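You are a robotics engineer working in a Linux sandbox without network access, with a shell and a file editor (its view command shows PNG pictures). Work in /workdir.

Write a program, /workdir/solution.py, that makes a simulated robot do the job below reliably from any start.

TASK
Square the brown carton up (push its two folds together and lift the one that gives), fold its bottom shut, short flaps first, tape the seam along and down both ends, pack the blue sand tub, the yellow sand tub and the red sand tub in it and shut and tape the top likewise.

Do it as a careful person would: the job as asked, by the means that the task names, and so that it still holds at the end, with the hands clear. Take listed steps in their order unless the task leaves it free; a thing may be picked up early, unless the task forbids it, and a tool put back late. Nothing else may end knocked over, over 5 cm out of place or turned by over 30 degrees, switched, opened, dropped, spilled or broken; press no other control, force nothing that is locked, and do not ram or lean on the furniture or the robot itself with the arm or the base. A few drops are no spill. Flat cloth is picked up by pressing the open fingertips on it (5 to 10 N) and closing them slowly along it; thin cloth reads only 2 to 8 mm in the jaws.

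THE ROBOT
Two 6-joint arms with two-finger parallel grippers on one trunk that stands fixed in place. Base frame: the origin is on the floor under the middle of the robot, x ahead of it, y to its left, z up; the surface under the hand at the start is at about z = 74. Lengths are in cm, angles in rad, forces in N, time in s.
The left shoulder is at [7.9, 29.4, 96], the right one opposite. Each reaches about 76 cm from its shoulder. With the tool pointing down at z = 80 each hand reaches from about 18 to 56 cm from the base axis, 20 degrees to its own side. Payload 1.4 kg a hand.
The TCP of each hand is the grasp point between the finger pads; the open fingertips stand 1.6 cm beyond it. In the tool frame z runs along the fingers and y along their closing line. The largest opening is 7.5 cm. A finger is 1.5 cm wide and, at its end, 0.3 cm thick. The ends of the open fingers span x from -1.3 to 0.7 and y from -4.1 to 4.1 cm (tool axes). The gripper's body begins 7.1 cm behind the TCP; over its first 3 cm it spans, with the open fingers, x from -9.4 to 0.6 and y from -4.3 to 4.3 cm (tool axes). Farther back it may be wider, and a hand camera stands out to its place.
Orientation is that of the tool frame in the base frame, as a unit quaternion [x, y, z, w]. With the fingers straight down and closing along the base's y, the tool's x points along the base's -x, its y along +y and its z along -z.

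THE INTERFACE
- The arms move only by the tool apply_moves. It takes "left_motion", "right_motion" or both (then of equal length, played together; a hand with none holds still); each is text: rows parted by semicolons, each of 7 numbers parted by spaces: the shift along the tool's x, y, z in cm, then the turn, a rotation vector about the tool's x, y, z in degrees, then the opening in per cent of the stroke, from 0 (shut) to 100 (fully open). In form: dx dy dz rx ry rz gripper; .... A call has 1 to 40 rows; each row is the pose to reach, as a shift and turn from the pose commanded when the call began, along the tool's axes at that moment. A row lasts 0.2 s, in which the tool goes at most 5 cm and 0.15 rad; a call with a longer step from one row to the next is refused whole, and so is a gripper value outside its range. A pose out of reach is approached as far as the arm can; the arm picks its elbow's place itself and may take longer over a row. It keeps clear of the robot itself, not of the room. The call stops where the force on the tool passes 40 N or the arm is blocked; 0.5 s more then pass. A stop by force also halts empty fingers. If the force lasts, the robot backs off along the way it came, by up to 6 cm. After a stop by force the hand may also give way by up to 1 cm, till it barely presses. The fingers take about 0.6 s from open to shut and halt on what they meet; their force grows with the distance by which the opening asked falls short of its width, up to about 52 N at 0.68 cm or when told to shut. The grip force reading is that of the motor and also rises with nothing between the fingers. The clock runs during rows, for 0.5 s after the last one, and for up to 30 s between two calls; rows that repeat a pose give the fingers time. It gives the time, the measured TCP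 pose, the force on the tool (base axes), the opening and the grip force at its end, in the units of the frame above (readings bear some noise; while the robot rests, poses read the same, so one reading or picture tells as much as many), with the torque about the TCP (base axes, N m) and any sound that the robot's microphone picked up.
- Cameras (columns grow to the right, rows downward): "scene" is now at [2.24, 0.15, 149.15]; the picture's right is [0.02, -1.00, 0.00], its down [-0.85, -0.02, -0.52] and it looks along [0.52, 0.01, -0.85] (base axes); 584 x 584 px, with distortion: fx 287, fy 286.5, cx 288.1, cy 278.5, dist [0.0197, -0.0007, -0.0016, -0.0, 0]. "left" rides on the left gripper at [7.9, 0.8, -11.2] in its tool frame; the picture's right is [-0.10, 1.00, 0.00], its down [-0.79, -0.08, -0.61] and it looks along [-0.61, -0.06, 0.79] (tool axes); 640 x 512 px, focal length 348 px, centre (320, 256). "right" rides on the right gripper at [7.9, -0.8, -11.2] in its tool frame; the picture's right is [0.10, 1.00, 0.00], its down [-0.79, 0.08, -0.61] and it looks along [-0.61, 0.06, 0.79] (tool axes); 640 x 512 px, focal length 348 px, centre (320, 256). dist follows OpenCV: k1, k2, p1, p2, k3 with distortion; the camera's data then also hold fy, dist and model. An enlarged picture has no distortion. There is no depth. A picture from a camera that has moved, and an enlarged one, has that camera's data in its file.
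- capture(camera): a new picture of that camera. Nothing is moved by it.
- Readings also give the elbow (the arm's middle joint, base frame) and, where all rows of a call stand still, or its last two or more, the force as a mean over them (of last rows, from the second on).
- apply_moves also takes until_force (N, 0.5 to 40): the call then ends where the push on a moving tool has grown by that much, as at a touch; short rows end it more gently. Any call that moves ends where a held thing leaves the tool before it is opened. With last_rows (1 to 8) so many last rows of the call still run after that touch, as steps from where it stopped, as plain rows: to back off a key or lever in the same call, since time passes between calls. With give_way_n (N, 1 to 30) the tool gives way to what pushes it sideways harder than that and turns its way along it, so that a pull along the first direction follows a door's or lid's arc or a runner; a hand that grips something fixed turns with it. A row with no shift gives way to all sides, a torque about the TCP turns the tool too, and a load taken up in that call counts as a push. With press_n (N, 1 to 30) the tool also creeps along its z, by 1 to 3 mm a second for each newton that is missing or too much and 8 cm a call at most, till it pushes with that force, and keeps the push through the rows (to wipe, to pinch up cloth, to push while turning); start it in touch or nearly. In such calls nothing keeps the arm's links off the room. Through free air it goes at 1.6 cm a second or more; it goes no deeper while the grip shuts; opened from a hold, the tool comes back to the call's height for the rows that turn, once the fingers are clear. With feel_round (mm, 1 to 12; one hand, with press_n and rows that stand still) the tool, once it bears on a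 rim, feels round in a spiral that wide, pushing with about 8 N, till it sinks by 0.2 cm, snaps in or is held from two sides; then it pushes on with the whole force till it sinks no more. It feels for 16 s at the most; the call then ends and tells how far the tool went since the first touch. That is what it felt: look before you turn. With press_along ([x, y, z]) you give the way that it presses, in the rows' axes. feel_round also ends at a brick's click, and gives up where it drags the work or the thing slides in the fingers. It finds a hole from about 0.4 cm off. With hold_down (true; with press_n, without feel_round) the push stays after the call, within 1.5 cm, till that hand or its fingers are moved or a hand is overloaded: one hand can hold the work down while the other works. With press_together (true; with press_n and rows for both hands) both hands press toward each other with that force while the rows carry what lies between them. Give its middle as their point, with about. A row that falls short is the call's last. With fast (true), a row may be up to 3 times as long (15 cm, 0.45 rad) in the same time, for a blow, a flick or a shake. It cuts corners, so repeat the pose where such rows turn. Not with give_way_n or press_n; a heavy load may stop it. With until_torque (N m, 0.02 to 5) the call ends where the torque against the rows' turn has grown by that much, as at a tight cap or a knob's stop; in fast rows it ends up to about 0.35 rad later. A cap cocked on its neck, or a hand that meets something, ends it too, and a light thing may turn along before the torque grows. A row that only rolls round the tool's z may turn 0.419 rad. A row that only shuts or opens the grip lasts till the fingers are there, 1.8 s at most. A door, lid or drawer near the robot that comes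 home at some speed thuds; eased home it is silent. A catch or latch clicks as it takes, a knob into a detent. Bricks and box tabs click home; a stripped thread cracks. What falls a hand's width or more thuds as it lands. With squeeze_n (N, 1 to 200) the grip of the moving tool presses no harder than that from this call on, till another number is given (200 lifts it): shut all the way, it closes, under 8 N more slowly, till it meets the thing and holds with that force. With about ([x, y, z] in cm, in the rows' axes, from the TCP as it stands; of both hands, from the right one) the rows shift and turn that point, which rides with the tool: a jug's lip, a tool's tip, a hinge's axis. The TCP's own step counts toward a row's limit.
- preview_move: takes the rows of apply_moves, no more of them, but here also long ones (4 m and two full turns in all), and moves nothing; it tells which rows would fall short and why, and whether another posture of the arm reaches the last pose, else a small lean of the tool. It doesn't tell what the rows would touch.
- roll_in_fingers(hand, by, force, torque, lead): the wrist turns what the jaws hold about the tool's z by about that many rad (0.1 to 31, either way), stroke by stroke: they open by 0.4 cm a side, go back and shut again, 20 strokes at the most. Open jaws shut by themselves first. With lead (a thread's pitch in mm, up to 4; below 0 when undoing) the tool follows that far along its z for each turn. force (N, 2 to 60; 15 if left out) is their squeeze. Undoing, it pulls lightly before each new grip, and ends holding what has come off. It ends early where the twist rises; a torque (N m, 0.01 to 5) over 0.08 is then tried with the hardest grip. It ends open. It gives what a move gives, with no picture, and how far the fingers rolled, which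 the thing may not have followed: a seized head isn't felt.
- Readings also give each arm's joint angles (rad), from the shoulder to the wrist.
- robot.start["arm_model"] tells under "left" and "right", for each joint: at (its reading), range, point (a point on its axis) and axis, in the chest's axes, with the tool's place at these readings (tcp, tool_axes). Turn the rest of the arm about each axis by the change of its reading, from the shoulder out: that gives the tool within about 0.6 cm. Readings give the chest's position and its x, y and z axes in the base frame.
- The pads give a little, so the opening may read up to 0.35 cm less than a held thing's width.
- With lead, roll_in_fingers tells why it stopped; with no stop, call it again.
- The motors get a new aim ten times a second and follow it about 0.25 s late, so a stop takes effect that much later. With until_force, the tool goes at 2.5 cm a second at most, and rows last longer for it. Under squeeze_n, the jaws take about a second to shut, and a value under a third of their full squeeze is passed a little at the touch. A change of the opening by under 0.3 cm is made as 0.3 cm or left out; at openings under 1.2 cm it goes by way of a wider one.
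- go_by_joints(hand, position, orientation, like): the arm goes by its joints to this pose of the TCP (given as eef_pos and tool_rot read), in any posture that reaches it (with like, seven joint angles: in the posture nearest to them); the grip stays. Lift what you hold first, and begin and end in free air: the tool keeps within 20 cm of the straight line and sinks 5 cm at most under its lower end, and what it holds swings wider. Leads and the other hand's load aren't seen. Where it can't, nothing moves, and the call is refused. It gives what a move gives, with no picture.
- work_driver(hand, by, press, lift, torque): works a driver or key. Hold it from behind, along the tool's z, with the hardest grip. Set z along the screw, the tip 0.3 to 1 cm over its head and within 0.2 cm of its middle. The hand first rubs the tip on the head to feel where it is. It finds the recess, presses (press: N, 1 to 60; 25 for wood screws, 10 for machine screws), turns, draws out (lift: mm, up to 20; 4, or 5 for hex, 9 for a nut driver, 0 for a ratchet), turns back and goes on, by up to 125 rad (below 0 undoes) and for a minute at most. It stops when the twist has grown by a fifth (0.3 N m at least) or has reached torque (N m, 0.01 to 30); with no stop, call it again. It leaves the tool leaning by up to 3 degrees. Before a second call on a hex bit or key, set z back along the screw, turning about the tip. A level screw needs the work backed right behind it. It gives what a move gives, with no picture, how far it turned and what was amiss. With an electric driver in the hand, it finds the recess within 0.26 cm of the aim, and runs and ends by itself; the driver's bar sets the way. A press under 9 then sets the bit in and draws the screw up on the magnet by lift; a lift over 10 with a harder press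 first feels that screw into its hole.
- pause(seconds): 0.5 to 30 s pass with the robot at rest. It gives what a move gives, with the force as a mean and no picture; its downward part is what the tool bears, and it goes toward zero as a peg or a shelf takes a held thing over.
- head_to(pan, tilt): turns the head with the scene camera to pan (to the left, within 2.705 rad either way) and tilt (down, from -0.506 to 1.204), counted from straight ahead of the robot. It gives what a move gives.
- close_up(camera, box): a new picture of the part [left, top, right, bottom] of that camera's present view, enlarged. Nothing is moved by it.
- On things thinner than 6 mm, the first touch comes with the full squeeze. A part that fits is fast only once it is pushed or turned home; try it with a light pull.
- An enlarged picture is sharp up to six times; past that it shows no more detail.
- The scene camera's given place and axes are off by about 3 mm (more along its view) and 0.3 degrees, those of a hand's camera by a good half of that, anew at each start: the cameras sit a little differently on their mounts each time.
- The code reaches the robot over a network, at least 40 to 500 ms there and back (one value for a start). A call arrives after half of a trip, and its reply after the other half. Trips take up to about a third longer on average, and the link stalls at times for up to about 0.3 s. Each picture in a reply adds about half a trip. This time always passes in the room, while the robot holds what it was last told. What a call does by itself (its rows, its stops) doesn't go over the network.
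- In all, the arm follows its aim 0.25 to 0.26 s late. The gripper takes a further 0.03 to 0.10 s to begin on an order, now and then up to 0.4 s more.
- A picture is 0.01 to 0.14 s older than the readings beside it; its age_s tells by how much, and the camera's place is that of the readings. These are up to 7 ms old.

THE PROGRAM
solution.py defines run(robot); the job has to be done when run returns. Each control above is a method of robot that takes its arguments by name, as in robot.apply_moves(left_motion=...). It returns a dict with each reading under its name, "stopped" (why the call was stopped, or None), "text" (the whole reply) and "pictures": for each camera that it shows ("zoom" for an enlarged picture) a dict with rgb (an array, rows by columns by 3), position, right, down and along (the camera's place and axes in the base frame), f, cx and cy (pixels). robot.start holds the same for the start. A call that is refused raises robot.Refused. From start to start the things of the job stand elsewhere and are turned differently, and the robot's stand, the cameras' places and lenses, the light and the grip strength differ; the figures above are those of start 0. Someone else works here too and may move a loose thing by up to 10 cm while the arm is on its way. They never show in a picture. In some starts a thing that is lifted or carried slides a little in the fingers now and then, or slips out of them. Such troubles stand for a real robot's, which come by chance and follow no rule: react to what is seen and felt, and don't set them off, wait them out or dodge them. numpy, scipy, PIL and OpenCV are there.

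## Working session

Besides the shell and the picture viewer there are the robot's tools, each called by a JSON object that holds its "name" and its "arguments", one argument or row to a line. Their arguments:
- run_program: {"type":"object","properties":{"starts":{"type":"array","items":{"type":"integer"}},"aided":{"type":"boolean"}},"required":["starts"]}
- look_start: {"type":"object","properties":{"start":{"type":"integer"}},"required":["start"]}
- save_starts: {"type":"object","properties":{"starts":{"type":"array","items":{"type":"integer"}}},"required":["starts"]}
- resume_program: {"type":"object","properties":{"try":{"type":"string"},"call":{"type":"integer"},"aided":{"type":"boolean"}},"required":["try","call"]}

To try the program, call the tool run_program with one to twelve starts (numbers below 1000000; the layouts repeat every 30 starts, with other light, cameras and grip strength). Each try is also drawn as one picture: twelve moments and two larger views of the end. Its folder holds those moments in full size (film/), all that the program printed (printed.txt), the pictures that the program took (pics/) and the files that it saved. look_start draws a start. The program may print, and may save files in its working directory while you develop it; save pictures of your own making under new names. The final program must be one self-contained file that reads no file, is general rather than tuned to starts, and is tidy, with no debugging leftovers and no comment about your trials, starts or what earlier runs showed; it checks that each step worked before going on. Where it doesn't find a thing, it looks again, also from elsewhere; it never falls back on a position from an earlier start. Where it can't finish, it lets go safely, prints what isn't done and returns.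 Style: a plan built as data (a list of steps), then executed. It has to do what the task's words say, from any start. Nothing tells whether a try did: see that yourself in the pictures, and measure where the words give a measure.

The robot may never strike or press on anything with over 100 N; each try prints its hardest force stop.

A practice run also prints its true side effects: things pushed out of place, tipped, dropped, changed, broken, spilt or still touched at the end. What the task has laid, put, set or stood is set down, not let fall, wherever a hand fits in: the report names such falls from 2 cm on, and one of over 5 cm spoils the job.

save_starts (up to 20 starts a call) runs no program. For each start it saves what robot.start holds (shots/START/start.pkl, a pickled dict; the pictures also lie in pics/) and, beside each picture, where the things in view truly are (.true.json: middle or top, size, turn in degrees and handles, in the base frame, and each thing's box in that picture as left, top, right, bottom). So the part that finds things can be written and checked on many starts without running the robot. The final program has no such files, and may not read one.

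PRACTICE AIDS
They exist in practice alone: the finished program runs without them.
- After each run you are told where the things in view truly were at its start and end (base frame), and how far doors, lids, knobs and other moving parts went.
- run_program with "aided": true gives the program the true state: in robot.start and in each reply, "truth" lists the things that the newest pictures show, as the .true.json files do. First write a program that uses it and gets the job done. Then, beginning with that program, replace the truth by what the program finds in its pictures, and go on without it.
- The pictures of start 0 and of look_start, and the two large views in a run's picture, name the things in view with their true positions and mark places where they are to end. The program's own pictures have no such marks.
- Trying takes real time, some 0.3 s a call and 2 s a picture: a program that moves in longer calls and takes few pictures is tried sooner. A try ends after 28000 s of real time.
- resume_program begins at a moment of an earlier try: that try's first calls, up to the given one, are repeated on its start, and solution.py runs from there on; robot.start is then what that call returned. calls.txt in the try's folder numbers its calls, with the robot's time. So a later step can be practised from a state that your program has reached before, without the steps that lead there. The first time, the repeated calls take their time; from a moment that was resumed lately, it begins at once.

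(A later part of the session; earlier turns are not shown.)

```bash
cd /workdir; cat src/e_tape.py
```

```text
# ---------------------------------------------------------------- the tape gun

Grasp = namedtuple('Grasp', 'place axes width', defaults=(2.2,))
Grasp.__doc__ = "The TCP and the tool axes in the gun's own axes, and the width between the fingers."


def handle_grasp(tilt, reverse=False, roll=0):
    return Grasp(HANDLE + 2 * abs(sin(roll)) * Z, turn(X, roll) @ frame(vec(sin(tilt), 0, -cos(tilt)), -Y if reverse else Y))


def top_grasps(attitude, *places):
    """Grasps from above, across the whole width of a gun that stands on edge: square ones, then slanted ones."""
    axes = Gun(0, 0, attitude).axes
    return [[Grasp(place, turn(X, roll) @ axes.T @ lean(azimuth, tilt), 5.4)
             for place, roll, tilt, azimuth in product(places, rolls, (15, 35, -5, 50, -25), (0, 180))] for rolls in ([0], [-20, 20])]


# Only with the hand the other way round can the roller be brought to both ends of the carton.
TAPING = handle_grasp(15, reverse=True)
MOVING = [handle_grasp(tilt) for tilt in range(19, 60, 6)] + [handle_grasp(tilt, reverse=True) for tilt in (15, 25, 5)]
STRETCHING = [handle_grasp(tilt, reverse, roll) for roll in (-18, 18, -30, 30) for tilt in (0, 20) for reverse in (False, True)]
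STRETCHING += [handle_grasp(tilt, True, roll) for roll in (0, -18) for tilt in (-10, -25)]
# How a gun that stands on edge is taken, and the attitude in which it is let go to settle on its plate.
RIGHTING = {ON_ROLL: (top_grasps(ON_ROLL, ROLLER - 0.2 * Z, vec(1, -3, -0.2)), (8, -25)),
            ON_ROLLER: (top_grasps(ON_ROLLER, vec(0, 3, -0.2)), (3, 25))}


def at_gun(gun, grasp, above=0.0, back=0.0, grip=None):
    R = gun.axes @ grasp.axes
    return Way(gun.at(grasp.place) + above * Z - back * R[:, 2], R, grip)


def opening_for(grasp):
    return min(100, (grasp.width + 3.8) / STROKE * 100)


def hold_gun(job, grasp):
    job.grasp = grasp
    job.rig.right.take(GUN_WEIGHT, (GUN_MIDDLE - grasp.place) @ grasp.axes,
                       np.c_[(GUN_BALLS[:, :3] - grasp.place) @ grasp.axes, GUN_BALLS[:, 3]], partial(lay_gun, job, job.gun))


def centre_on_handle(job):
    """Where the gun lies, by the place of its handle in the hand's own camera."""
    view, gun = job.rig.look('right'), job.gun
    beside = np.linspace(-4, 4, 41)
    top = gun.at(np.array([[HANDLE + vec(f, l, 0) for l in beside] for f in range(-6, 3)])) + 1.3 * Z
    red = view.sample(Colours(view, job.table).reddish.astype(np.float32), top) > 0.5
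    middles = [beside[row].mean() for row in red if 7 < row.sum() < 23]
    log('   HAND gun', red.sum(1), f1(middles))  #DEV
    if len(middles) < 3 or abs(np.median(middles)) > 1.8:
        raise Trouble('the tape gun has been moved')
    return gun._replace(hub=gun.at(np.median(middles) * Y))


def take_gun(job, grasp):
    rig, arm = job.rig, job.rig.right
    arm.point = TCP
    rig.travel(arm, at_gun(job.gun, grasp, 0, 7, opening_for(grasp)))
    gun = centre_on_handle(job) if job.gun.attitude == ON_PLATE else job.gun
    rig.move(right=[at_gun(gun, grasp, 0, 4), at_gun(gun, grasp)], step=2)
    rig.move(right=Way(grip=0), hold=2)
    if not -0.6 < arm.width - grasp.width < 1:
        raise Trouble('the right hand has missed the tape gun')
    del rig.blocks['gun']
    hold_gun(job, grasp)
    rig.move(right=at_gun(gun, grasp, 4), step=1)


def lay_gun(job, gun):
    """The gun sags in the fingers, so its head lands first; it is let go only when the handle is down too."""
    rig, arm, grasp = job.rig, job.rig.right, job.grasp
    arm.point = TCP
    rig.travel(arm, at_gun(gun, grasp, 5))
    rig.move(right=at_gun(gun, grasp, 0.5), step=1)
    arm.release()
    rig.follow(only=Z, right=[at_gun(gun, grasp)] * 2)
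    rig.move(right=Way(arm.at() - 0.3 * Z, grip=opening_for(grasp)), hold=2)
    rig.move(right=at_gun(gun, grasp, 0, 7))
    job.gun = gun
    rig.blocks['gun'] = gun_block(gun)


def drag_gun(job, goal):
    """Press a fingertip on the gun's roll and draw it over the table."""
    rig, arm, gun = job.rig, job.rig.right, job.gun
    begin, shift = gun.at(-2.6 * Y) + 2.6 * Z, goal.hub - gun.hub
    arm.point = TIP

    def tip(leaning, share, above=0.0, push=0.0, drag=0.0):
        at = begin + share * shift
        return Way(at + above * Z, lean(heading(at - arm.points[0]), *leaning), 0, drag * unit(shift) - push * Z)

    leaning = max(GRIPPING_LEANS, key=lambda leaning: arm.ease([tip(leaning, 0, 4), tip(leaning, 0), tip(leaning, 1)]))
    log('   DRAG', leaning, f1(shift))  #DEV
    rig.travel(arm, tip(leaning, 0, 4))
    rig.move(right=[tip(leaning, 0), tip(leaning, 0, 0, 8)], step=0.5)
    rig.follow(only=X + Y, right=[tip(leaning, share, 0, 8, 2) for share in np.linspace(0.1, 1, 10)])
    rig.move(right=[Way(arm.at(), force=NO_PUSH), Way(arm.at() + 4 * Z)])
    rig.blocks['gun'] = gun_block(goal)


def gun_lies_at(job, place):
    gun, place = see_gun(job), getattr(job, place)
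    near = norm(gun_block(gun).centre - gun_block(place).centre) < 2.8 and abs(wrap(gun.yaw - place.yaw)) < 12
    return near and gun.attitude == ON_PLATE


def grasp_ease(job, gun, grasp):
    """How well the right hand can take or leave the gun so; not at all where the arm would hit something."""
    arm, ease = job.rig.right, 0.2
    for way in (at_gun(gun, grasp, *offset) for offset in ((0, 0), (5, 0), (0, 7))):
        q, margin = arm.solve(way.p, way.R)
        balls = arm.balls(q, opening_for(grasp))
        if margin < 0 or any(block.gap(balls).min() < 0 for name, block in job.rig.blocks.items() if name != 'gun'):
            return 0
        ease = min(ease, margin)
    return ease


def next_gun_move(job, gun, place):
    """The grasp and the goal that bring the gun nearest to lying at this place, or None. The grasp leans as the reach demands."""
    if gun.attitude == ON_PLATE:
        choices = MOVING, STRETCHING
        goals = [Gun(gun.hub + share * (place.hub - gun.hub), gun.yaw + share * wrap(place.yaw - gun.yaw)) for share in (1, 0.6, 0.4)]
    else:
        choices, attitude = RIGHTING[gun.attitude]
        goals = [resting_gun(job.gun_rest.hub + vec(out, -4, 0), job.gun_rest.yaw + swing, attitude)
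                 for swing in sorted(range(-180, 180, 20), key=abs) for out in (0, -5, 5)]
        goals = [goal for goal in goals if job.rig.blocks['carton'].gap(np.c_[goal.at(GUN_BALLS[:, :3]), GUN_BALLS[:, 3]]).min() > 2]
    for grasps in choices:
        takings = [(grasp_ease(job, gun, grasp), grasp) for grasp in grasps]
        for goal in goals:
            eases = [min(ease, grasp_ease(job, goal, grasp)) if ease > 0.1 else 0 for ease, grasp in takings]
            if max(eases) > 0.1:
                return grasps[np.argmax(eases)], goal


def spot_within_reach(job, place):
    """Where, near the table's edge, the gun can be taken by its handle."""
    for out, aside in product((8, 6.5), (3, 8, 12)):
        goal = job.gun._replace(hub=vec(job.edge + out, job.gun_rest.hub[1] - aside, GUN_HEIGHT))
        if goal.attitude == ON_PLATE and next_gun_move(job, goal, place):
            return goal
    raise Trouble('the tape gun is out of reach')


def move_gun(job, place):
    """Lay the gun at a place, in as many stages as it takes."""
    for _ in range(6):
        if gun_lies_at(job, place):
            return
        move = next_gun_move(job, job.gun, getattr(job, place))
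        if move:
            grasp, goal = move
            log('   MOVE', f1(job.gun.axes @ grasp.axes[:, 2] * 57), f1(goal.hub), round(goal.yaw), goal.attitude)  #DEV
            take_gun(job, grasp)
            lay_gun(job, goal)
        else:
            drag_gun(job, spot_within_reach(job, getattr(job, place)))
        park(job, 'right')


# ---------------------------------------------------------------- taping

TAIL = 5.0
FAR_TILT = -55
WALL_PUSH, TOP_PUSH = 4.0, 6.0


class Seam:
    """Places for the roller: so far along the seam from its right end, and so high over the shut flaps."""

    def __init__(self, job):
        self.rig, self.arm, self.grasp = job.rig, job.rig.right, job.grasp
        self.s, self.n = job.box.s, job.box.n
        self.corner = job.box.rim + BOARD * Z - END * self.s
        self.arm.point = (ROLLER - self.grasp.place) @ self.grasp.axes

    def way(self, along, up, tilt=0, ahead=0.0, down=0.0):
        head, left = sin(tilt) * self.s - cos(tilt) * Z, -sin(tilt) * Z - cos(tilt) * self.s
        R = np.column_stack([head, left, np.cross(head, left)]) @ self.grasp.axes
        return Way(self.corner + along * self.s + up * Z, R, 0, ahead * self.s - down * Z)

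    def roller(self):
        offset = self.arm.at() - self.corner
        return offset @ self.s, offset[2]

    def go(self, *places, step=1.5):
        DEV['quiet'] = 1  #DEV
        self.rig.move(right=[self.way(*place) for place in places], step=step)
        DEV['quiet'] = 0; log('t%.0f' % DEV['time'], f1(places[-1]), '-> s %.2f z %.2f n %.2f' % (*self.roller(), (self.arm.at() - self.corner) @ self.n), '*%.2f' % DEV['share']['right'] if DEV['share']['right'] < 1 else '', DEV.pop('heard', ''))  #DEV
        if abs((self.arm.at() - self.corner) @ self.n) > 2:
            raise Trouble('the roller has run off the seam')
        return self.roller()

    def confirm_tape(self):
        if 'snap' in self.rig.heard():
            raise Trouble('the tape has torn')


def hold_flaps(job):
    """Press both long flaps shut with the left hand's two fingertips. A push that slants along the fingers spares the soft wrist."""
    rig, arm, box = job.rig, job.rig.left, job.box
    spot = box.rim + 9 * box.s
    arm.point = TIP_EDGE

    def tips(above, grip, push=0):
        """The more upright the hand, the less it lags; it leans as far as the reach demands."""
        ways = [Way(spot + above * Z, lean(box.yaw - 180, tilt), grip, -push * (Z + 0.3 * box.s)) for tilt in range(39, 66, 2)]
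        return max(ways, key=lambda way: arm.ease([way]))

    rig.travel(arm, tips(7, 100))
    confirm_box(job)
    rig.move(left=tips(3.9, 100), step=1.5)
    log('   TILT', round(math.degrees(math.acos(-tips(0.3, 40).R[2, 2]))))  #DEV
    rig.move(left=[tips(3.1, 80, 4), tips(1.9, 54, 9), tips(0.3, 40, 12)], step=1)
    angles()  #DEV
    if (arm.at() - spot)[2] > 1.3:
        raise Trouble('the long flaps do not go shut')
    job.expect(flaps=(90, 90, 90, 90))
    see_box(job)


def see_roller(job):
    """The gun shifts in the fingers, so hold its head beyond the carton's end and measure how it sits."""
    seam = Seam(job)
    job.rig.travel(seam.arm, seam.way(-5.5, -2))
    job.rig.wait(0.5)
    p, R = seam.arm.fk(seam.arm.q)
    view = job.rig.zoom(seam.arm.at() + 5 * Z, 13)
    colours = Colours(view, job.table)
    carton = silhouette(view, carton_shape(job.stance, job.carton)) > 0
    evidence = evidence_of(colours.orange, carton | ~(colours.orange | colours.table & (colours.light < 0.2)))

    def grasp(values):
        return Grasp(TAPING.place + vec(values[1], 0, values[2]), turn(Y, values[0]) @ TAPING.axes)

    def shape(values):
        place, axes, _ = grasp(values)
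        return head_shape(p - R @ axes.T @ place, R @ axes.T)

    values, misfit = fit_outline(view, evidence, shape, [vec(sag, 0, 0) for sag in range(-20, 21, 4)], (2, 0.4, 0.4),
                                 lambda v: 0.01 * (v[1] ** 2 + v[2] ** 2))
    log('   ROLLER', f1(values), 'misfit %.2f' % misfit); dev_overlay('roller', view, evidence, shape(values))  #DEV
    if misfit > 0.35 or abs(values[0]) > 18:
        raise Trouble('the tape gun has slipped in the fingers')
    hold_gun(job, grasp(values))


def stick_to_wall(seam, *heights):
    """Roll up the right end wall through these heights, and press harder at the last till the tape is heard to unroll."""
    for push in (WALL_PUSH, WALL_PUSH + 1, WALL_PUSH + 2):
        for height in heights if push == WALL_PUSH else heights[-1:]:
            if seam.go((seam.roller()[0], height, 0, push), step=1)[0] > 1:
                raise Trouble('the end wall gives way')
        if 'rip' in seam.rig.heard():
            return True
    return False


def start_strip(seam):
    """Stick the tape to the right end wall, and roll it up over the edge and onto the flaps. Returns where that wall is.

    The push is eased at the edge, or the roller would leap so far that the tape tears.
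    """
    seam.go((-4, -TAIL), (-3, -TAIL))
    seam.rig.heard()
    seam.go((-ROLLER_RADIUS - 0.6, -TAIL, 0, 2.5))
    if not stick_to_wall(seam, -TAIL):
        raise Trouble('the tape does not stick to the end wall')
    seam.go((seam.roller()[0], -3.4, 0, WALL_PUSH), step=1)
    seam.rig.heard()
    stick_to_wall(seam, -2, -1.2)
    wall = seam.roller()[0]
    seam.go((wall, -1.1, 0, 1), (wall, 1, 0, 1), (wall + 3, 1.2), step=1)
    along, up = seam.go((wall + 3, 0.5, 0, 0.5, TOP_PUSH))
    if along < wall + 1.3:
        raise Trouble('the roller has not come over the edge')
    seam.go((wall + 8.5, up, 0, 0.5, TOP_PUSH), step=1)
    seam.confirm_tape()
    return wall


def anchor(job):
    """Move the left hand out of the gun's way, and hold the carton down by its far side."""
    rig, arm, box = job.rig, job.rig.left, job.box
    arm.point = TIP
    rig.move(left=[Way(force=NO_PUSH), Way(arm.goal() + 3 * Z + 2 * box.s, None, 0)])
    spot = box.rim + 6.5 * box.s + 6.2 * box.n
    rig.travel(arm, Way(spot + 3.5 * Z, lean(box.yaw - 221, 68, -35), 0))
    rig.move(left=Way(spot), step=1.5)
    rig.move(left=Way(arm.at(), force=-12 * Z))
    angles()  #DEV


def end_strip(job, seam, first_wall):
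    """Roll the tape on over the left edge and down the left end wall, and tip the gun till its blade cuts."""
    rig = job.rig
    begin, top = seam.roller()
    edge = first_wall + ROLLER_RADIUS + 2 * END
    for t in (1 / 3, 2 / 3, 1):
        top = seam.go((begin + t * (edge - 3 - begin), top, t * FAR_TILT, 0.3, TOP_PUSH), step=1)[1]
    rig.zoom(job.box.rim, 20); angles(); gun_truth(job, seam)  #DEV
    for ahead in np.arange(edge - 2.5, edge + 4, 0.5):
        along, up = seam.go((ahead, top, FAR_TILT, 0, 4.5))
        if up < top - 1.3:
            break
    wall = seam.go((along, top - 2.4, FAR_TILT, -2, 1.5))[0]
    wall = seam.go((wall, top - 2.4, FAR_TILT, -WALL_PUSH, 1))[0]
    low = top - ROLLER_RADIUS - TAIL + 0.3
    seam.go((wall, low, FAR_TILT, -WALL_PUSH), step=1)
    rig.zoom(job.box.rim, 20); angles(); gun_truth(job, seam)  #DEV
    seam.confirm_tape()
    for tilt in (-46, -41, -38, -35):
        seam.go((wall, low, tilt, -2.5))
        if 'snap' in rig.heard():
            break
    seam.go((wall, low, tilt - 5), (wall + 1.5, low, tilt - 5))
    rig.move(left=[Way(force=NO_PUSH), Way(rig.left.goal() + 2 * Z), Way(rig.left.goal() + 3 * Z + 3 * seam.n)])
    park(job, 'left')
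    seam.go((wall + 3, low + 1, tilt - 5), (wall + 3, top + 2, tilt - 5))


def tape(job):
    """Shut the long flaps and lay one strip from the right end wall along the seam to the left end wall."""
    see_box(job)
    see_gun(job)
    take_gun(job, TAPING)
    hold_flaps(job)
    see_roller(job)
    seam = Seam(job)
    gun_truth(job, seam)  #DEV
    wall = start_strip(seam)
    anchor(job)
    end_strip(job, seam, wall)
    lay_gun(job, job.gun_rest)
    park(job)


def tape_cover(job):
    """The shares of the seam and of the top of the left end wall that are redder than the board beside them."""
    box = job.box
    view = job.rig.zoom(box.rim, 16)
    colour = log_colour(view)
    redness = colour[..., 0] - colour[..., 2]
    seam = [box.rim + BOARD * Z + along * box.s for along in np.linspace(-10.3, 10.3, 30)]
    tail = [box.rim + END * box.s - down * Z for down in np.linspace(0.6, 5.4, 25)]
    shares = []
    for line, least in ((seam, 0.08), (tail, 0.055)):
        near, left, right, far = view.sample(redness, np.array([line + aside * box.n for aside in (-5.5, -0.5, 0.5, 5.5)]))
        excess = np.minimum(left, right) - (near + far) / 2
        log('   COVER', np.round(100 * np.percentile(excess, (0, 25, 50, 100))))  #DEV
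        shares.append((excess > least).mean())
    return shares


def is_taped(job):
    see_box(job)
    seam, tail = tape_cover(job)
    job.expect(flaps=(90, 90, 90, 90))
    if seam < 0.5:
        see_box(job, scan=(NEAR, FAR))
    return seam > 0.9 and tail > 0.5
```

```bash
cd /workdir; cat src/a_base.py
```

```text
"""Erect a flat carton, tape its bottom, pack three sand tubs, and tape its top.

Lengths are in cm, forces in N, and angles in degrees except for joint angles.
"""
import math
from collections import namedtuple
from functools import partial
from itertools import product, takewhile

import cv2
import numpy as np
from scipy import ndimage
from scipy.optimize import least_squares, minimize
from scipy.spatial.transform import Rotation

X, Y, Z = np.eye(3)
HANDS = ('left', 'right')
TABLE = 74.0
STROKE = 7.5


class Trouble(Exception):
    """A step could not be done, or did not have its effect."""


# ---------------------------------------------------------------- geometry

def vec(*values):
    return np.array(values, float)


def norm(v):
    return float(np.linalg.norm(v))


def unit(v):
    return np.asarray(v, float) / norm(v)


def cos(deg):
    return math.cos(math.radians(deg))


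def sin(deg):
    return math.sin(math.radians(deg))


def toward(deg):
    return vec(cos(deg), sin(deg), 0)


def heading(v):
    return math.degrees(math.atan2(v[1], v[0]))


def wrap(deg, period=360):
    return (deg + period / 2) % period - period / 2


def level(p, z):
    return vec(p[0], p[1], z)


def turn(axis, deg):
    return Rotation.from_rotvec(unit(axis) * math.radians(deg)).as_matrix()


def rotvec(R):
    return Rotation.from_matrix(R).as_rotvec()


def blend(R0, R1, t):
    return R0 @ Rotation.from_rotvec(t * rotvec(R0.T @ R1)).as_matrix()


def frame(z, y):
    """Tool axes with the fingers along z, closing as nearly as can be along y."""
    z = unit(z)
    y = unit(y - z * np.dot(y, z))
    return np.column_stack([np.cross(y, z), y, z])


def lean(azimuth, tilt=0.0, roll=0.0):
    """Tool axes with the fingers tilted from straight down toward an azimuth."""
    return turn(Z, azimuth) @ turn(Y, -tilt) @ np.diag([-1.0, 1.0, -1.0]) @ turn(Z, roll)


class Block(namedtuple('Block', 'centre yaw half')):
    """An upright box that the arms keep clear of when they travel."""

    def gap(self, balls):
        d = np.abs((balls[:, :3] - self.centre) @ turn(Z, self.yaw)) - self.half
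        return np.linalg.norm(np.maximum(d, 0), axis=1) + np.minimum(d.max(1), 0) - balls[:, 3]


def ball_gap(a, b):
    return (np.linalg.norm(a[:, None, :3] - b[None, :, :3], axis=2) - a[:, None, 3] - b[None, :, 3]).min()


# ---------------------------------------------------------------- arms

TCP = vec(0, 0, 0)
TIP, TIP_EDGE = vec(-0.3, 0, 1.6), vec(0.7, 0, 1.6)
WRIST = vec(-4.4, 0, -16.6)
STRAIGHT_ELBOW = 0.3
YIELD = 0.15
SLACK, SLACK_PER_NEWTON = 5.2, 0.36
JOINT_STIFFNESS = vec(80, 80, 80, 10, 10, 10)
FINGER_BALLS = np.array([[-0.3, 0, 0.5, 1.1], [-1.2, 0, -2, 1.6], [-2.8, 0, -5, 2.4]])
HAND_BALLS = np.array([[x, y, -8.8, 2.6] for x in (-7.2, -4.4, -1.6) for y in (-2.6, 2.6)]
                      + [[-4.4, 0, -12.5, 3.4], [*WRIST, 3.6], [2, 0, -12.5, 1.2], [5, 0, -12.5, 1.2], [8.2, 0, -12, 1.9]])

ROOMY = vec(0.2, 0.2, 0.55, 0.2, 0.2, 0.2)
UPPER_ARM = 7
BODY = Block(vec(0, 0, 75), 0, vec(14, 36, 22)), Block(vec(0, 0, 125), 0, vec(9, 9, 30))

Way = namedtuple('Way', 'p R grip force', defaults=(None, None, None, None))
Way.__doc__ = 'Where the working point goes, the tool axes, the opening (%) and the push; None keeps what it was.'
NO_PUSH = vec(0, 0, 0)


class Arm:
    """One arm: its kinematics, the error of its readings, and what it has been told."""

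    def __init__(self, name, model, chest):
        self.name = name
        self.used = [i for i, axis in enumerate(model['axis']) if norm(axis) > 0.5]
        self.q0 = np.array(model['at'])[self.used]
        self.low, self.high = np.array(model['range'])[self.used].T
        self.low[2] = STRAIGHT_ELBOW
        self.points = np.array(model['point'])[self.used] + chest
        self.axes = np.array([unit(model['axis'][i]) for i in self.used])
        self.skews = [np.cross(np.eye(3), axis) for axis in self.axes]
        self.p0 = np.array(model['tcp']) + chest
        self.R0 = Rotation.from_matrix(np.array(model['tool_axes']).T).as_matrix()
        self.dq, self.dp = np.zeros(6), np.zeros(3)
        self.point = TIP
        self.release()
        self.q = self.width = self.command = self.aim = self.grip = self.camera = None
        self.force = self.last_push = NO_PUSH
        self.adrift, self.slack = False, SLACK

    def take(self, weight, weight_at, balls, put_back):
        """Note what the hand now holds, and how that can be set down safely."""
        self.weight, self.weight_at, self.held, self.put_back = weight, weight_at, balls, put_back

    def release(self):
        self.take(0.0, TCP, np.zeros((0, 4)), None)

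    def chain(self, q):
        """The tool's pose, and each joint's point and axis, as the robot reckons them."""
        R, shift, points, axes = np.eye(3), np.zeros(3), [], []
        for K, axis, p, d in zip(self.skews, self.axes, self.points, q - self.q0):
            points.append(R @ p + shift)
            axes.append(R @ axis)
            step = np.eye(3) + math.sin(d) * K + (1 - math.cos(d)) * K @ K
            shift = shift + R @ (p - step @ p)
            R = R @ step
        return R @ self.p0 + shift, R @ self.R0, np.array(points), np.array(axes)

    def fk(self, q):
        p, R = self.chain(q + self.dq)[:2]
        return p + self.dp, R

    def ik(self, p, R, q, true=True):
        """Joint angles for a TCP pose, and their margin to the limits (below 0: out of reach)."""
        dq, dp = (self.dq, self.dp) if true else (0, 0)
        for _ in range(40):
            p1, R1, points, axes = self.chain(q + dq)
            error = np.r_[(p - dp - p1) / 20, rotvec(R @ R1.T)]
            if np.abs(error).max() < 1e-4:
                break
            J = np.vstack([np.cross(axes, p1 - points).T / 20, axes.T])
            step = np.linalg.solve(J.T @ J + 1e-4 * np.eye(6), J.T @ error)
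            q = np.clip(q + step * min(1, 0.4 / np.abs(step).max()), self.low, self.high)
        miss = np.abs(error).max()
        return q, (min((q - self.low).min(), (self.high - q).min()) if miss < 3e-3 else -miss)

    def solve(self, p, R):
        wrist = p + R @ WRIST - self.points[0]
        swing = self.axes[0][2] * math.atan2(wrist[1], wrist[0])
        seeds = [self.q] + [vec(swing, *rest, 1.57, roll) for roll in (0, -1.5, 1.5)
                            for rest in ((0.5, 1.6, 0.5), (0.3, 2.2, -0.8))]
        best = None
        for seed in seeds:
            best = max(filter(None, (best, self.ik(p, R, seed))), key=lambda found: found[1])
            if best[1] > 0:
                break
        return best

    def closest(self, p, R, q):
        """Joint angles for a TCP pose. Near the joints' limits the working point keeps its place, and the tool turns a little."""
        q, margin = self.ik(p, R, q)
        low, high = self.low + (0.03, 0.03, 0.12, 0.03, 0.03, 0.03), self.high - 0.03
        if margin > 0 and (low < q).all() and (q < high).all():
            return q

        def misses(q):
            p1, R1 = self.fk(q)
            return np.r_[p1 - p + (R1 - R) @ self.point, 5 * rotvec(R1 @ R.T)]

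        fit = least_squares(misses, np.clip(q, low + 1e-6, high - 1e-6), bounds=(low, high))
        dev_closest(self, p, fit)  #DEV
        if norm(fit.fun) > 1.25:
            raise Trouble('the %s hand cannot reach its place' % self.name)
        return fit.x

    def ease(self, ways):
        """How well all these ways are within reach: the least margin to a joint's limit, as far as that matters."""
        return min(0.2, *(self.solve(way.p - way.R @ self.point, way.R)[1] for way in ways))

    def sag(self, q, force):
        """How far the soft joints yield while the tool carries its load and pushes with this force."""
        p, R, points, axes = self.chain(q + self.dq)
        torque = np.cross(p + R @ self.point - points, -force) + np.cross(p + R @ self.weight_at - points, -self.weight * Z)
        return (torque * axes).sum(1) / 100 / JOINT_STIFFNESS

    def command_for(self, q, force):
        """The pose to command for a push. A hand that lags too far behind counts as blocked, so the push may be lessened."""
        place = self.fk(q)[0]
        for share in np.linspace(1, 0.3, 15):
            p, R = self.chain(np.clip(q - self.sag(q, share * force), self.low + 0.01, self.high - 0.01))[:2]
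            if norm(p - place) < self.slack + SLACK_PER_NEWTON * norm(share * force + self.weight * Z):
                break
        DEV.setdefault('share', {})[self.name] = share if force.any() else 1  #DEV
        return p, R

    def balls(self, q, grip=None):
        """Spheres (x, y, z, radius) that cover the arm and what it holds."""
        p, R, points, axes = self.chain(q + self.dq)
        spread = vec(0, (self.grip if grip is None else grip) / 200 * STROKE, 0, 0)
        tool = np.vstack([FINGER_BALLS + spread, FINGER_BALLS - spread, HAND_BALLS, self.held])
        wrist, along = p + R @ WRIST, unit(points[3] - points[2])
        across = np.cross(axes[2], along)
        knee = points[2] + 6 * along + 5.5 * across * np.sign(across[2])
        parts = [np.c_[p + tool[:, :3] @ R.T, tool[:, 3]],
                 [[*(wrist + 6.3 * unit(points[4] - wrist)), 3.7], [*points[2], 6], [*(wrist + points[3]) / 2, 3.8]],
                 np.c_[np.linspace(knee, points[3], 7), np.full(7, 3.9)],
                 np.c_[np.linspace(points[1], points[2], UPPER_ARM), np.full(UPPER_ARM, 3.9)]]
        return np.vstack(parts) + np.r_[self.dp, 0]

    def reckon_aim(self):
        """Work out from the command where the hand has been sent."""
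        q = self.ik(*self.command, self.q, true=False)[0]
        self.aim = self.fk(q + self.sag(q, self.force))

    def settle(self):
        """At the start and after a stop, the arm is commanded to where it stood, which is about where it stands."""
        self.command, self.force, self.adrift = self.command_for(self.q, NO_PUSH), NO_PUSH, True
        self.reckon_aim()

    def at(self):
        """Where the working point is."""
        p, R = self.fk(self.q)
        return p + R @ self.point

    def goal(self):
        """Where the working point has been sent."""
        return self.aim[0] + self.aim[1] @ self.point

    def way(self):
        """The waypoint to which the hand has been sent."""
        return Way(self.goal(), self.aim[1], self.grip, self.force)


# ---------------------------------------------------------------- pictures

class View:
    """A picture with its camera."""

    def __init__(self, picture):
        self.rgb = np.asarray(picture['rgb'])
        self.p = np.array(picture['position'], float)
        self.R = np.array([picture['right'], picture['down'], picture['along']], float)
        self.K = np.array([[picture['f'], 0, picture['cx']], [0, picture.get('fy', picture['f']), picture['cy']], [0, 0, 1]], float)
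        self.dist = np.array(picture.get('dist', np.zeros(5)), float)

    def pixel(self, points):
        c = (np.asarray(points, float) - self.p) @ self.R.T
        depth = np.maximum(c[..., 2], 0.5)
        x, y = c[..., 0] / depth, c[..., 1] / depth
        if self.dist.any():
            k1, k2, p1, p2, k3 = self.dist
            r2 = x * x + y * y
            gain = 1 + r2 * (k1 + r2 * (k2 + r2 * k3))
            x, y = x * gain + 2 * p1 * x * y + p2 * (r2 + 2 * x * x), y * gain + p1 * (r2 + 2 * y * y) + 2 * p2 * x * y
        return np.stack([self.K[0, 0] * x + self.K[0, 2], self.K[1, 1] * y + self.K[1, 2]], -1)

    def ray(self, pixels):
        pixels = np.asarray(pixels, float)
        flat = cv2.undistortPoints(pixels.reshape(-1, 1, 2), self.K, self.dist).reshape(-1, 2)
        return (np.c_[flat, np.ones(len(flat))] @ self.R).reshape(pixels.shape[:-1] + (3,))

    def on_level(self, pixels, z):
        d = self.ray(pixels)
        return self.p + d * ((z - self.p[2]) / d[..., 2])[..., None]

    def sample(self, image, points):
        """An image's values where a grid of points is seen."""
        pixels = self.pixel(points).astype(np.float32)
        return cv2.remap(image, pixels[..., 0], pixels[..., 1], cv2.INTER_LINEAR)

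    def scale(self, point):
        """Pixels per cm at a point."""
        return self.K[0, 0] / np.maximum((np.asarray(point) - self.p) @ self.R[2], 1)


# ---------------------------------------------------------------- the robot

class Rig:
    """Moves the arms in true coordinates, with pushes, and takes pictures."""

    def __init__(self, robot):
        self.robot = robot
        start = robot.start
        start = dev_start(start)  #DEV
        chest = np.array(start['chest position'], float)
        self.arms = {hand: Arm(hand, start['arm_model'][hand], chest) for hand in HANDS}
        self.left, self.right = self.arms.values()
        self.blocks = {}
        self.scene = self.head = None
        self.sounds = ''
        self.read(start)
        for arm in self.arms.values():
            arm.grip = min(100.0, arm.width / STROKE * 100)
            arm.settle()
            view, (p, R) = View(start['pictures'][arm.name]), arm.command
            arm.camera = (view.p - p) @ R, view.R @ R

    def read(self, reply):
        dev_read(self, reply)  #DEV
        self.sounds += ''.join(line for line in reply.get('text', '').split('\n') if line.startswith('heard:'))
        for hand, arm in self.arms.items():
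            if hand + '_eef_pos' in reply:
                pose = np.array(reply[hand + '_eef_pos'], float), Rotation.from_quat(reply[hand + '_tool_rot']).as_matrix()
                arm.q = arm.ik(*pose, np.array(reply[hand + '_joint angles'])[arm.used], true=False)[0]
                arm.width = reply[hand + '_width']
        return reply

    def heard(self):
        sounds, self.sounds = self.sounds, ''
        return sounds

    def move(self, left=None, right=None, step=3.0, swing=0.11, hold=0, restarts=2):
        """Take one or both hands through waypoints, by so many cm and rad a row at most."""
        ways = {self.arms[hand]: [w] if isinstance(w, Way) else w for hand, w in zip(HANDS, (left, right)) if w is not None}
        last = {arm: arm.way() for arm in ways}
        rows = {arm: [] for arm in ways}
        for k in range(max(map(len, ways.values()))):
            ahead = {arm: Way(*(old if new is None else new for old, new in zip(last[arm], w[min(k, len(w) - 1)])))
                     for arm, w in ways.items()}
            count = max(self.row_count(arm, last[arm], ahead[arm], step, swing) for arm in ways)
            for arm in ways:
                a, b = last[arm], ahead[arm]
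                rows[arm] += [Way(a.p + (b.p - a.p) * t, blend(a.R, b.R, t), b.grip, a.force + (b.force - a.force) * t)
                              for t in np.arange(1, count + 1) / count]
            last = ahead
        self.play({arm: r + r[-1:] * hold for arm, r in rows.items()}, restarts)

    def follow(self, only=1, **ways):
        """Take hands through waypoints, making up at each for how far the soft arms fell short (only along some axes)."""
        extras = {hand: np.zeros(3) for hand in ways}
        DEV['quiet'] = 1  #DEV
        for row in zip(*ways.values()):
            self.move(step=1, **{hand: way._replace(p=way.p + extras[hand]) for hand, way in zip(ways, row)})
            dev_follow(self, ways, row, extras)  #DEV
            for hand, way in zip(ways, row):
                extra = extras[hand] + 0.8 * only * (way.p - self.arms[hand].at())
                extras[hand] = extra / max(1, norm(extra) / 3)
        DEV['quiet'] = 0  #DEV

    def feel(self, arm, place):
        """From just above a surface, lower a hand by a slowly growing push, and return the height at which it bears."""
        for _ in range(5):
            self.move(**{arm.name: [Way(place, force=-push * Z) for push in np.linspace(0, 7, 11)]}, step=0.6)
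            sunk, place = (place - arm.at())[2], arm.at()
            if sunk < 0.5:
                return place[2] + YIELD
        raise Trouble('there is nothing under the %s hand' % arm.name)

    @staticmethod
    def row_count(arm, a, b, step, swing):
        push = norm(b.force - a.force)
        shift = max(norm(b.p - a.p) / step, norm(b.p - a.p - (b.R - a.R) @ arm.point) / 3.5)
        return max(1, math.ceil(max(shift + push / 2, norm(rotvec(a.R.T @ b.R)) / swing + push / 4) - 1e-6))

    @staticmethod
    def commands(arm, rows):
        """Each row with the pose that has to be commanded for it."""
        q, out = arm.q, []
        for row in rows:
            q = arm.closest(row.p - row.R @ arm.point, row.R, q)
            dev_row(arm, q, min((q - arm.low).min(), (arm.high - q).min()))  #DEV
            out.append((row, arm.command_for(q, row.force)))
        return out

    @staticmethod
    def divided(plans):
        """Split any row whose command is too far from the one before it."""
        out = {arm: [(None, arm.command)] for arm in plans}
        for rows in zip(*plans.values()):
            jumps = [(arm, row, *out[arm][-1][1], *command) for arm, (row, command) in zip(plans, rows)]
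            count = 1 + int(max(max(norm(p - p0) / 4.9, norm(rotvec(R0.T @ R)) / 0.147) for _, _, p0, R0, p, R in jumps))
            for arm, row, p0, R0, p, R in jumps:
                out[arm] += [(row, (p0 + (p - p0) * t, blend(R0, R, t))) for t in np.arange(1, count + 1) / count]
        return {arm: plan[1:] for arm, plan in out.items()}

    def send(self, plans):
        """Make one call of these rows."""
        motion = {}
        for arm, plan in plans.items():
            p0, R0 = arm.command
            motion[arm.name + '_motion'] = ';'.join(
                ' '.join('%.3f' % v for v in (*(R0.T @ (p - p0)), *np.degrees(rotvec(R0.T @ R)), row.grip))
                for row, (p, R) in plan)
        try:
            reply = self.read(self.robot.apply_moves(**motion))
        except self.robot.Refused as refusal:
            raise Trouble('a move was refused: %s' % refusal) from None
        for arm, plan in plans.items():
            row, arm.command = plan[-1]
            arm.aim, arm.grip, arm.force = (row.p - row.R @ arm.point, row.R), row.grip, row.force
            arm.last_push = row.force
        dev_moved(self, plans, reply)  #DEV
        return reply

    def play(self, rows, restarts):
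        """Run through the rows. Where a hand counts as blocked though it is in its place, it goes on with a lighter push."""
        plans = self.divided({arm: self.commands(arm, ways) for arm, ways in rows.items()})
        count = max(map(len, plans.values()))
        for first in range(0, count, 40):
            reply = self.send({arm: plan[first:first + 40] for arm, plan in plans.items()})
            if reply['stopped'] or 'out of reach' in reply['text']:
                break
        else:
            return
        last = min(first + 40, count) - 1
        rest = {hand: [row for row, _ in plans[arm][last:]] if arm in plans else arm.way() for hand, arm in self.arms.items()}
        astray = max(norm(arm.at() - arm.goal()) - 0.35 * norm(arm.force) for arm in plans)
        for arm in self.arms.values() if reply['stopped'] else plans:
            arm.settle()
        if not ('blocked' in (reply['stopped'] or '') and restarts and astray < 3):
            raise Trouble('a move was stopped: %s' % (reply['stopped'] or 'out of reach'))
        for arm in plans:
            arm.slack = max(arm.slack - 0.6, SLACK - 1.2)
        self.move(**rest, step=1.5, restarts=restarts - 1)

    def clearance(self, arm, q, other, grip=None):
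        balls = arm.balls(q, grip)
        return min(ball_gap(balls, other) - 1, *(block.gap(balls).min() for block in self.blocks.values()),
                   *(block.gap(balls[:-UPPER_ARM]).min() for block in BODY))

    def route(self, arm, end, grip):
        """Joint waypoints from where the arm is to the end, clear of the blocks and of the robot itself."""
        start = arm.closest(*arm.aim, arm.q)
        other = next(a.balls(a.q) for a in self.arms.values() if a is not arm)
        ends = [(arm.fk(q)[0], self.clearance(arm, q, other, grip)) for q in (start, end)]

        def steps(a, b):
            return list(np.linspace(a, b, 2 + int(np.abs((b - a) * (3, 3, 2.5, 1.5, 1.2, 1)).max() / 0.16))[1:])

        def is_clear(q):
            p = arm.fk(q)[0]
            need = min([3.5] + [gap - 0.4 + 0.3 * max(0, norm(p - at) - 2) for at, gap in ends])
            return self.clearance(arm, q, other, grip) > need

        def grow(paths, target):
            path = min(paths, key=lambda path: norm(path[-1] - target))
            whole = steps(path[-1], target)
            free = list(takewhile(is_clear, whole))
            paths.append(path + free)
            return len(free) == len(whole)

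        chance = np.random.default_rng(0)
        trees = [[start]], [[end]]
        for k in range(500):
            if grow(trees[k % 2], trees[1 - k % 2][-1][-1]):
                break
            bend = chance.normal(0, min(0.2 + k / 100, 0.8), 6) * (0.7, 1, 1, 1, 0.7, 0.3)
            grow(trees[k % 2], np.clip(start + chance.uniform() * (end - start) + bend, arm.low + 0.2, arm.high - ROOMY))
        else:
            log('NO WAY', np.round(start, 2), np.round(end, 2), [(f1(p), round(g, 1)) for p, g in ends])  #DEV
            raise Trouble('there is no free way for the %s hand' % arm.name)
        path = trees[0][-1] + trees[1][-1][-2::-1]
        for _ in range(40 if k else 0):
            i, j = sorted(chance.integers(len(path), size=2))
            cut = steps(path[i], path[j])
            if len(cut) < j - i and all(map(is_clear, cut)):
                path[i + 1:j + 1] = cut
        return path

    def travel(self, arm, way):
        """Take one hand through free air to a waypoint."""
        p = way.p - way.R @ arm.point
        end = arm.closest(p, way.R, arm.solve(p, way.R)[0])
        grip = arm.grip if way.grip is None else way.grip
        poses = [arm.fk(q) for q in self.route(arm, end, grip)]
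        self.move(**{arm.name: [Way(p + R @ arm.point, R, grip, NO_PUSH) for p, R in poses]}, step=4.2, swing=0.135)
        log('   OFF %.2f' % norm(arm.at() - arm.goal()))  #DEV
        if arm.adrift or norm(arm.at() - arm.goal()) > 0.8:
            self.renew_command(arm)

    def renew_command(self, arm):
        """Rows only shift the last command. A move by joints sets it outright, so that it is known exactly again."""
        p, R = arm.command
        try:
            reply = self.robot.go_by_joints(hand=arm.name, position=p.tolist(), orientation=Rotation.from_matrix(R).as_quat().tolist(),
                                            like=np.insert(arm.q, 2, 0).tolist())
        except self.robot.Refused:
            log('   RENEW refused')  #DEV
            return
        arm.adrift = bool(self.read(reply)['stopped'])
        log('   RENEW', arm.name, f1(arm.at() - arm.goal()), reply['stopped'] or '')  #DEV

    def wait(self, seconds):
        self.read(self.robot.pause(seconds=seconds))

    def look(self, camera='scene'):
        view = View(self.read(self.robot.capture(camera=camera))['pictures'][camera])
        if camera == 'scene':
            self.scene = view
        else:
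            arm = self.arms[camera]
            p, R = arm.fk(arm.q)
            view.p, view.R = p + R @ arm.camera[0], arm.camera[1] @ R.T
        return view

    def face(self, pan, tilt):
        if self.head != (pan, tilt):
            self.head = pan, tilt
            self.read(self.robot.head_to(pan=pan, tilt=tilt))
            self.look()

    def zoom(self, point, radius):
        """An enlarged picture of the scene within so many cm of a point."""
        height, width = self.scene.rgb.shape[:2]
        half = min(radius * self.scene.scale(point), min(height, width) / 2 - 1)
        u, v = np.clip(self.scene.pixel(point), half, (width - half, height - half))
        reply = self.robot.close_up(camera='scene', box=[int(u - half), int(v - half), int(u + half), int(v + half)])
        return View(self.read(reply)['pictures']['zoom'])
```

```bash
cd /workdir; cat src/f_plan.py; cat tmp/t6.py; cat tmp/t3.py
```

```text
# ---------------------------------------------------------------- the plan

Step = namedtuple('Step', 'name action check details back', defaults=(None, (), 0))
Step.__doc__ = 'Action and check take the job and the details; a step that fails is tried again from so many steps back.'
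ATTEMPTS = 4


def closing(end):
    return [
        Step('spread the long %s flaps' % end, spread, is_spread),
        Step('fold the short %s flaps' % end, fold_short_flaps, short_flaps_are_folded, back=1),
        Step('fold the near %s flap' % end, fold_long_flap, long_flap_is_folded, (NEAR,)),
        Step('fold the far %s flap' % end, fold_long_flap, long_flap_is_folded, (FAR,)),
        Step('lay the gun ready for the %s' % end, move_gun, gun_lies_at, ('gun_rest',)),
        Step('turn the carton for taping its %s' % end, swivel, is_turned, ('taping',)),
        Step('tape the %s' % end, tape, is_taped, back=2),
        Step('leave the gun clear of the %s' % end, move_gun, gun_lies_at, ('gun_rest',)),
    ]


PLAN = [
    Step('find the things', survey),
    *[Step('calibrate the %s arm' % hand, calibrate, None, (hand,)) for hand in HANDS],
    Step('slide the flat carton into reach', slide_flat, flat_is_in_place),
    Step('square the carton', square, is_square, back=1),
    Step('stand the carton bottom up', stand, is_standing, (BOTTOM_UP,)),
    *closing('bottom'),
    Step('turn the carton back', swivel, is_turned, ('bench',)),
    Step('lay the carton down', lay_down, is_laid_down, back=1),
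    Step('stand the carton upright', stand, is_standing, (UPRIGHT,)),
    closing('top')[0],
    *[Step('pack the %s tub' % colour, pack, is_packed, (colour,)) for colour in COLOURS],
    *closing('top')[1:],
    Step('put the gun back', move_gun, gun_lies_at, ('gun_home',)),
]


def back_off(job, arm, push):
    """Let go of any flap, and draw the hand back against its last push and out of the work."""
    def go(*ways):
        job.rig.move(**{arm.name: list(ways)}, step=1.3)

    def clearance():
        return min(block.gap(arm.balls(arm.q)).min() for block in job.rig.blocks.values())

    if arm.width < 1.2:
        arm.release()
    away = Z if arm.put_back else unit(0.8 * Z - arm.aim[1][:, 2])
    if 0.05 < arm.width < 0.7:
        away = -arm.aim[1][:, 2]
        go(Way(arm.at(), None, 40, NO_PUSH), Way(), Way(), Way())
    elif push.any():
        go(Way(arm.at() - 0.35 * push, force=NO_PUSH))
    elif not arm.put_back and arm.grip < 1 < arm.width:
        go(Way(grip=100), Way(), Way(), Way())
    for _ in range(8):
        if clearance() > (0.5 if arm.put_back else 2):
            break
        go(Way(arm.goal() + 2.5 * away))


def recover(job):
    """Stop both pushes at once, draw the hands back, set down what they hold and park them, as far as each can be done."""
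    if job.box:
        job.expect(flaps=(*np.minimum(job.flaps[:LEFT], 50), *job.flaps[LEFT:]))
    arms = job.rig.arms.values()
    moves = [partial(job.rig.move, **{arm.name: Way(arm.at(), force=NO_PUSH) for arm in arms})]
    moves += [partial(back_off, job, arm, arm.last_push) for arm in arms]
    moves += [move for arm in arms for move in (lambda arm=arm: arm.put_back and arm.put_back(), partial(park, job, arm.name))]
    for move in moves:
        try:
            move()
        except Trouble as trouble:
            print('While recovering:', trouble)
            log('   RECOVER', trouble)  #DEV


def attempt(job, step):
    """Do a step and check it. A step that was cut short may have had its effect all the same."""
    done = True
    job.rig.left.slack = job.rig.right.slack = SLACK
    try:
        step.action(job, *step.details)
    except Trouble as trouble:
        print('Trouble with "%s": %s.' % (step.name, trouble))
        dev_trouble(trouble)  #DEV
        recover(job)
        done = False
    try:
        return step.check(job, *step.details) if step.check else done
    except Trouble as trouble:
        print('Cannot check "%s": %s.' % (step.name, trouble))
        dev_trouble(trouble)  #DEV
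        return False


def run(robot):
    job = Job(robot)
    failures = [0] * len(PLAN)
    k = 0
    k = resume(job)  #DEV
    while k < len(PLAN):
        log('==', k, PLAN[k].name)  #DEV
        if attempt(job, PLAN[k]):
            if mark(job, k): return  #DEV
            k += 1
            continue
        failures[k] += 1
        log('FAILED', k, PLAN[k].name)  #DEV
        if DEV_ONCE and sum(failures) >= DEV_ONCE: return  #DEV
        if failures[k] == ATTEMPTS:
            recover(job)
            print('Not done: %s.' % '; '.join(step.name for step in PLAN[k:]))
            return
        k -= PLAN[k].back
    print('The carton is packed and taped.')
import sys; A=sys.argv[1:]; sys.argv=sys.argv[:1]
exec(open('/workdir/tmp/t.py').read())
job=mkjob(A[0]); arm=job.rig.right
def chain(gun):
    out=[]
    for _ in range(6):
        job.gun=gun
        place=job.gun_home
        if gun.attitude==ON_PLATE and norm(gun_block(gun).centre - gun_block(place).centre) < 2.8 and abs(wrap(gun.yaw - place.yaw)) < 12: return out+['OK']
        m=next_gun_move(job,gun,place)
        if m is None:
            try: gun=spot_within_reach(job,place)
            except Trouble: return out+['FAIL']
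            out.append('drag %d,%d'%tuple(gun.hub[:2])); continue
        goal=m[1]
        if goal.attitude not in (ON_PLATE,):
            att={(3,-98):ON_ROLL,(8,-25):ON_PLATE,(3,25):ON_PLATE}[goal.attitude]
            goal=resting_gun(goal.hub,goal.yaw,att)
        gun=goal; out.append('%d,%d,%d'%(*gun.hub[:2],gun.yaw))
    return out+['LONG']
att=g[A[1]]
print('edge',job.edge,job.gun_rest.hub,job.gun_rest.yaw)
for yaw in eval(A[2]):
    for hub in ((54.5,-59),(62,-48),(54,-45)):
        t=time.time(); print(A[1],yaw,hub,chain(resting_gun(hub,yaw,att)),'%.0fs'%(time.time()-t),flush=True)
import sys; A=sys.argv[1:]; sys.argv=sys.argv[:1]
exec(open('/workdir/tmp/t.py').read())
job=mkjob(A[0]); arm=job.rig.right
def chain(gun):
    out=[]
    for _ in range(6):
        job.gun=gun
        place=job.gun_rest
        if gun.attitude==ON_PLATE and norm(gun_block(gun).centre - gun_block(place).centre) < 2.8 and abs(wrap(gun.yaw - place.yaw)) < 12: return out+['OK']
        m=next_gun_move(job,gun,place)
        if m is None:
            try: gun=spot_within_reach(job,place)
            except Trouble: return out+['FAIL']
            out.append('drag %d,%d'%tuple(gun.hub[:2])); continue
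        goal=m[1]
        if goal.attitude not in (ON_PLATE,):
            att={(3,-98):ON_ROLL,(8,-25):ON_PLATE,(3,25):ON_PLATE}[goal.attitude]
            goal=resting_gun(goal.hub,goal.yaw,att)
        gun=goal; out.append('%d,%d,%d'%(*gun.hub[:2],gun.yaw))
    return out+['LONG']
att=g[A[1]]
print('edge',job.edge,job.gun_rest.hub,job.gun_rest.yaw)
for yaw in eval(A[2]):
    for hub in ((54.5,-59),(62,-48),(54,-45)):
        t=time.time(); print(A[1],yaw,hub,chain(resting_gun(hub,yaw,att)),'%.0fs'%(time.time()-t),flush=True)
```

```bash
cd /workdir; dev/final.sh; cp solution.py tmp/final_v2.py; md5sum solution.py; grep -n "DEV\|dev_\|log(" solution.py | head
```

```text
2247 solution.py
unused top: []
unused methods: []
unused attrs: ['__doc__']
undefined: []
longest 137 over 140: 0
60b4cd46daa7c5952c57a6527c75c713  solution.py
617:    return np.log(cv2.GaussianBlur(view.rgb.astype(np.float32), (0, 0), 0.8) + 4)
```

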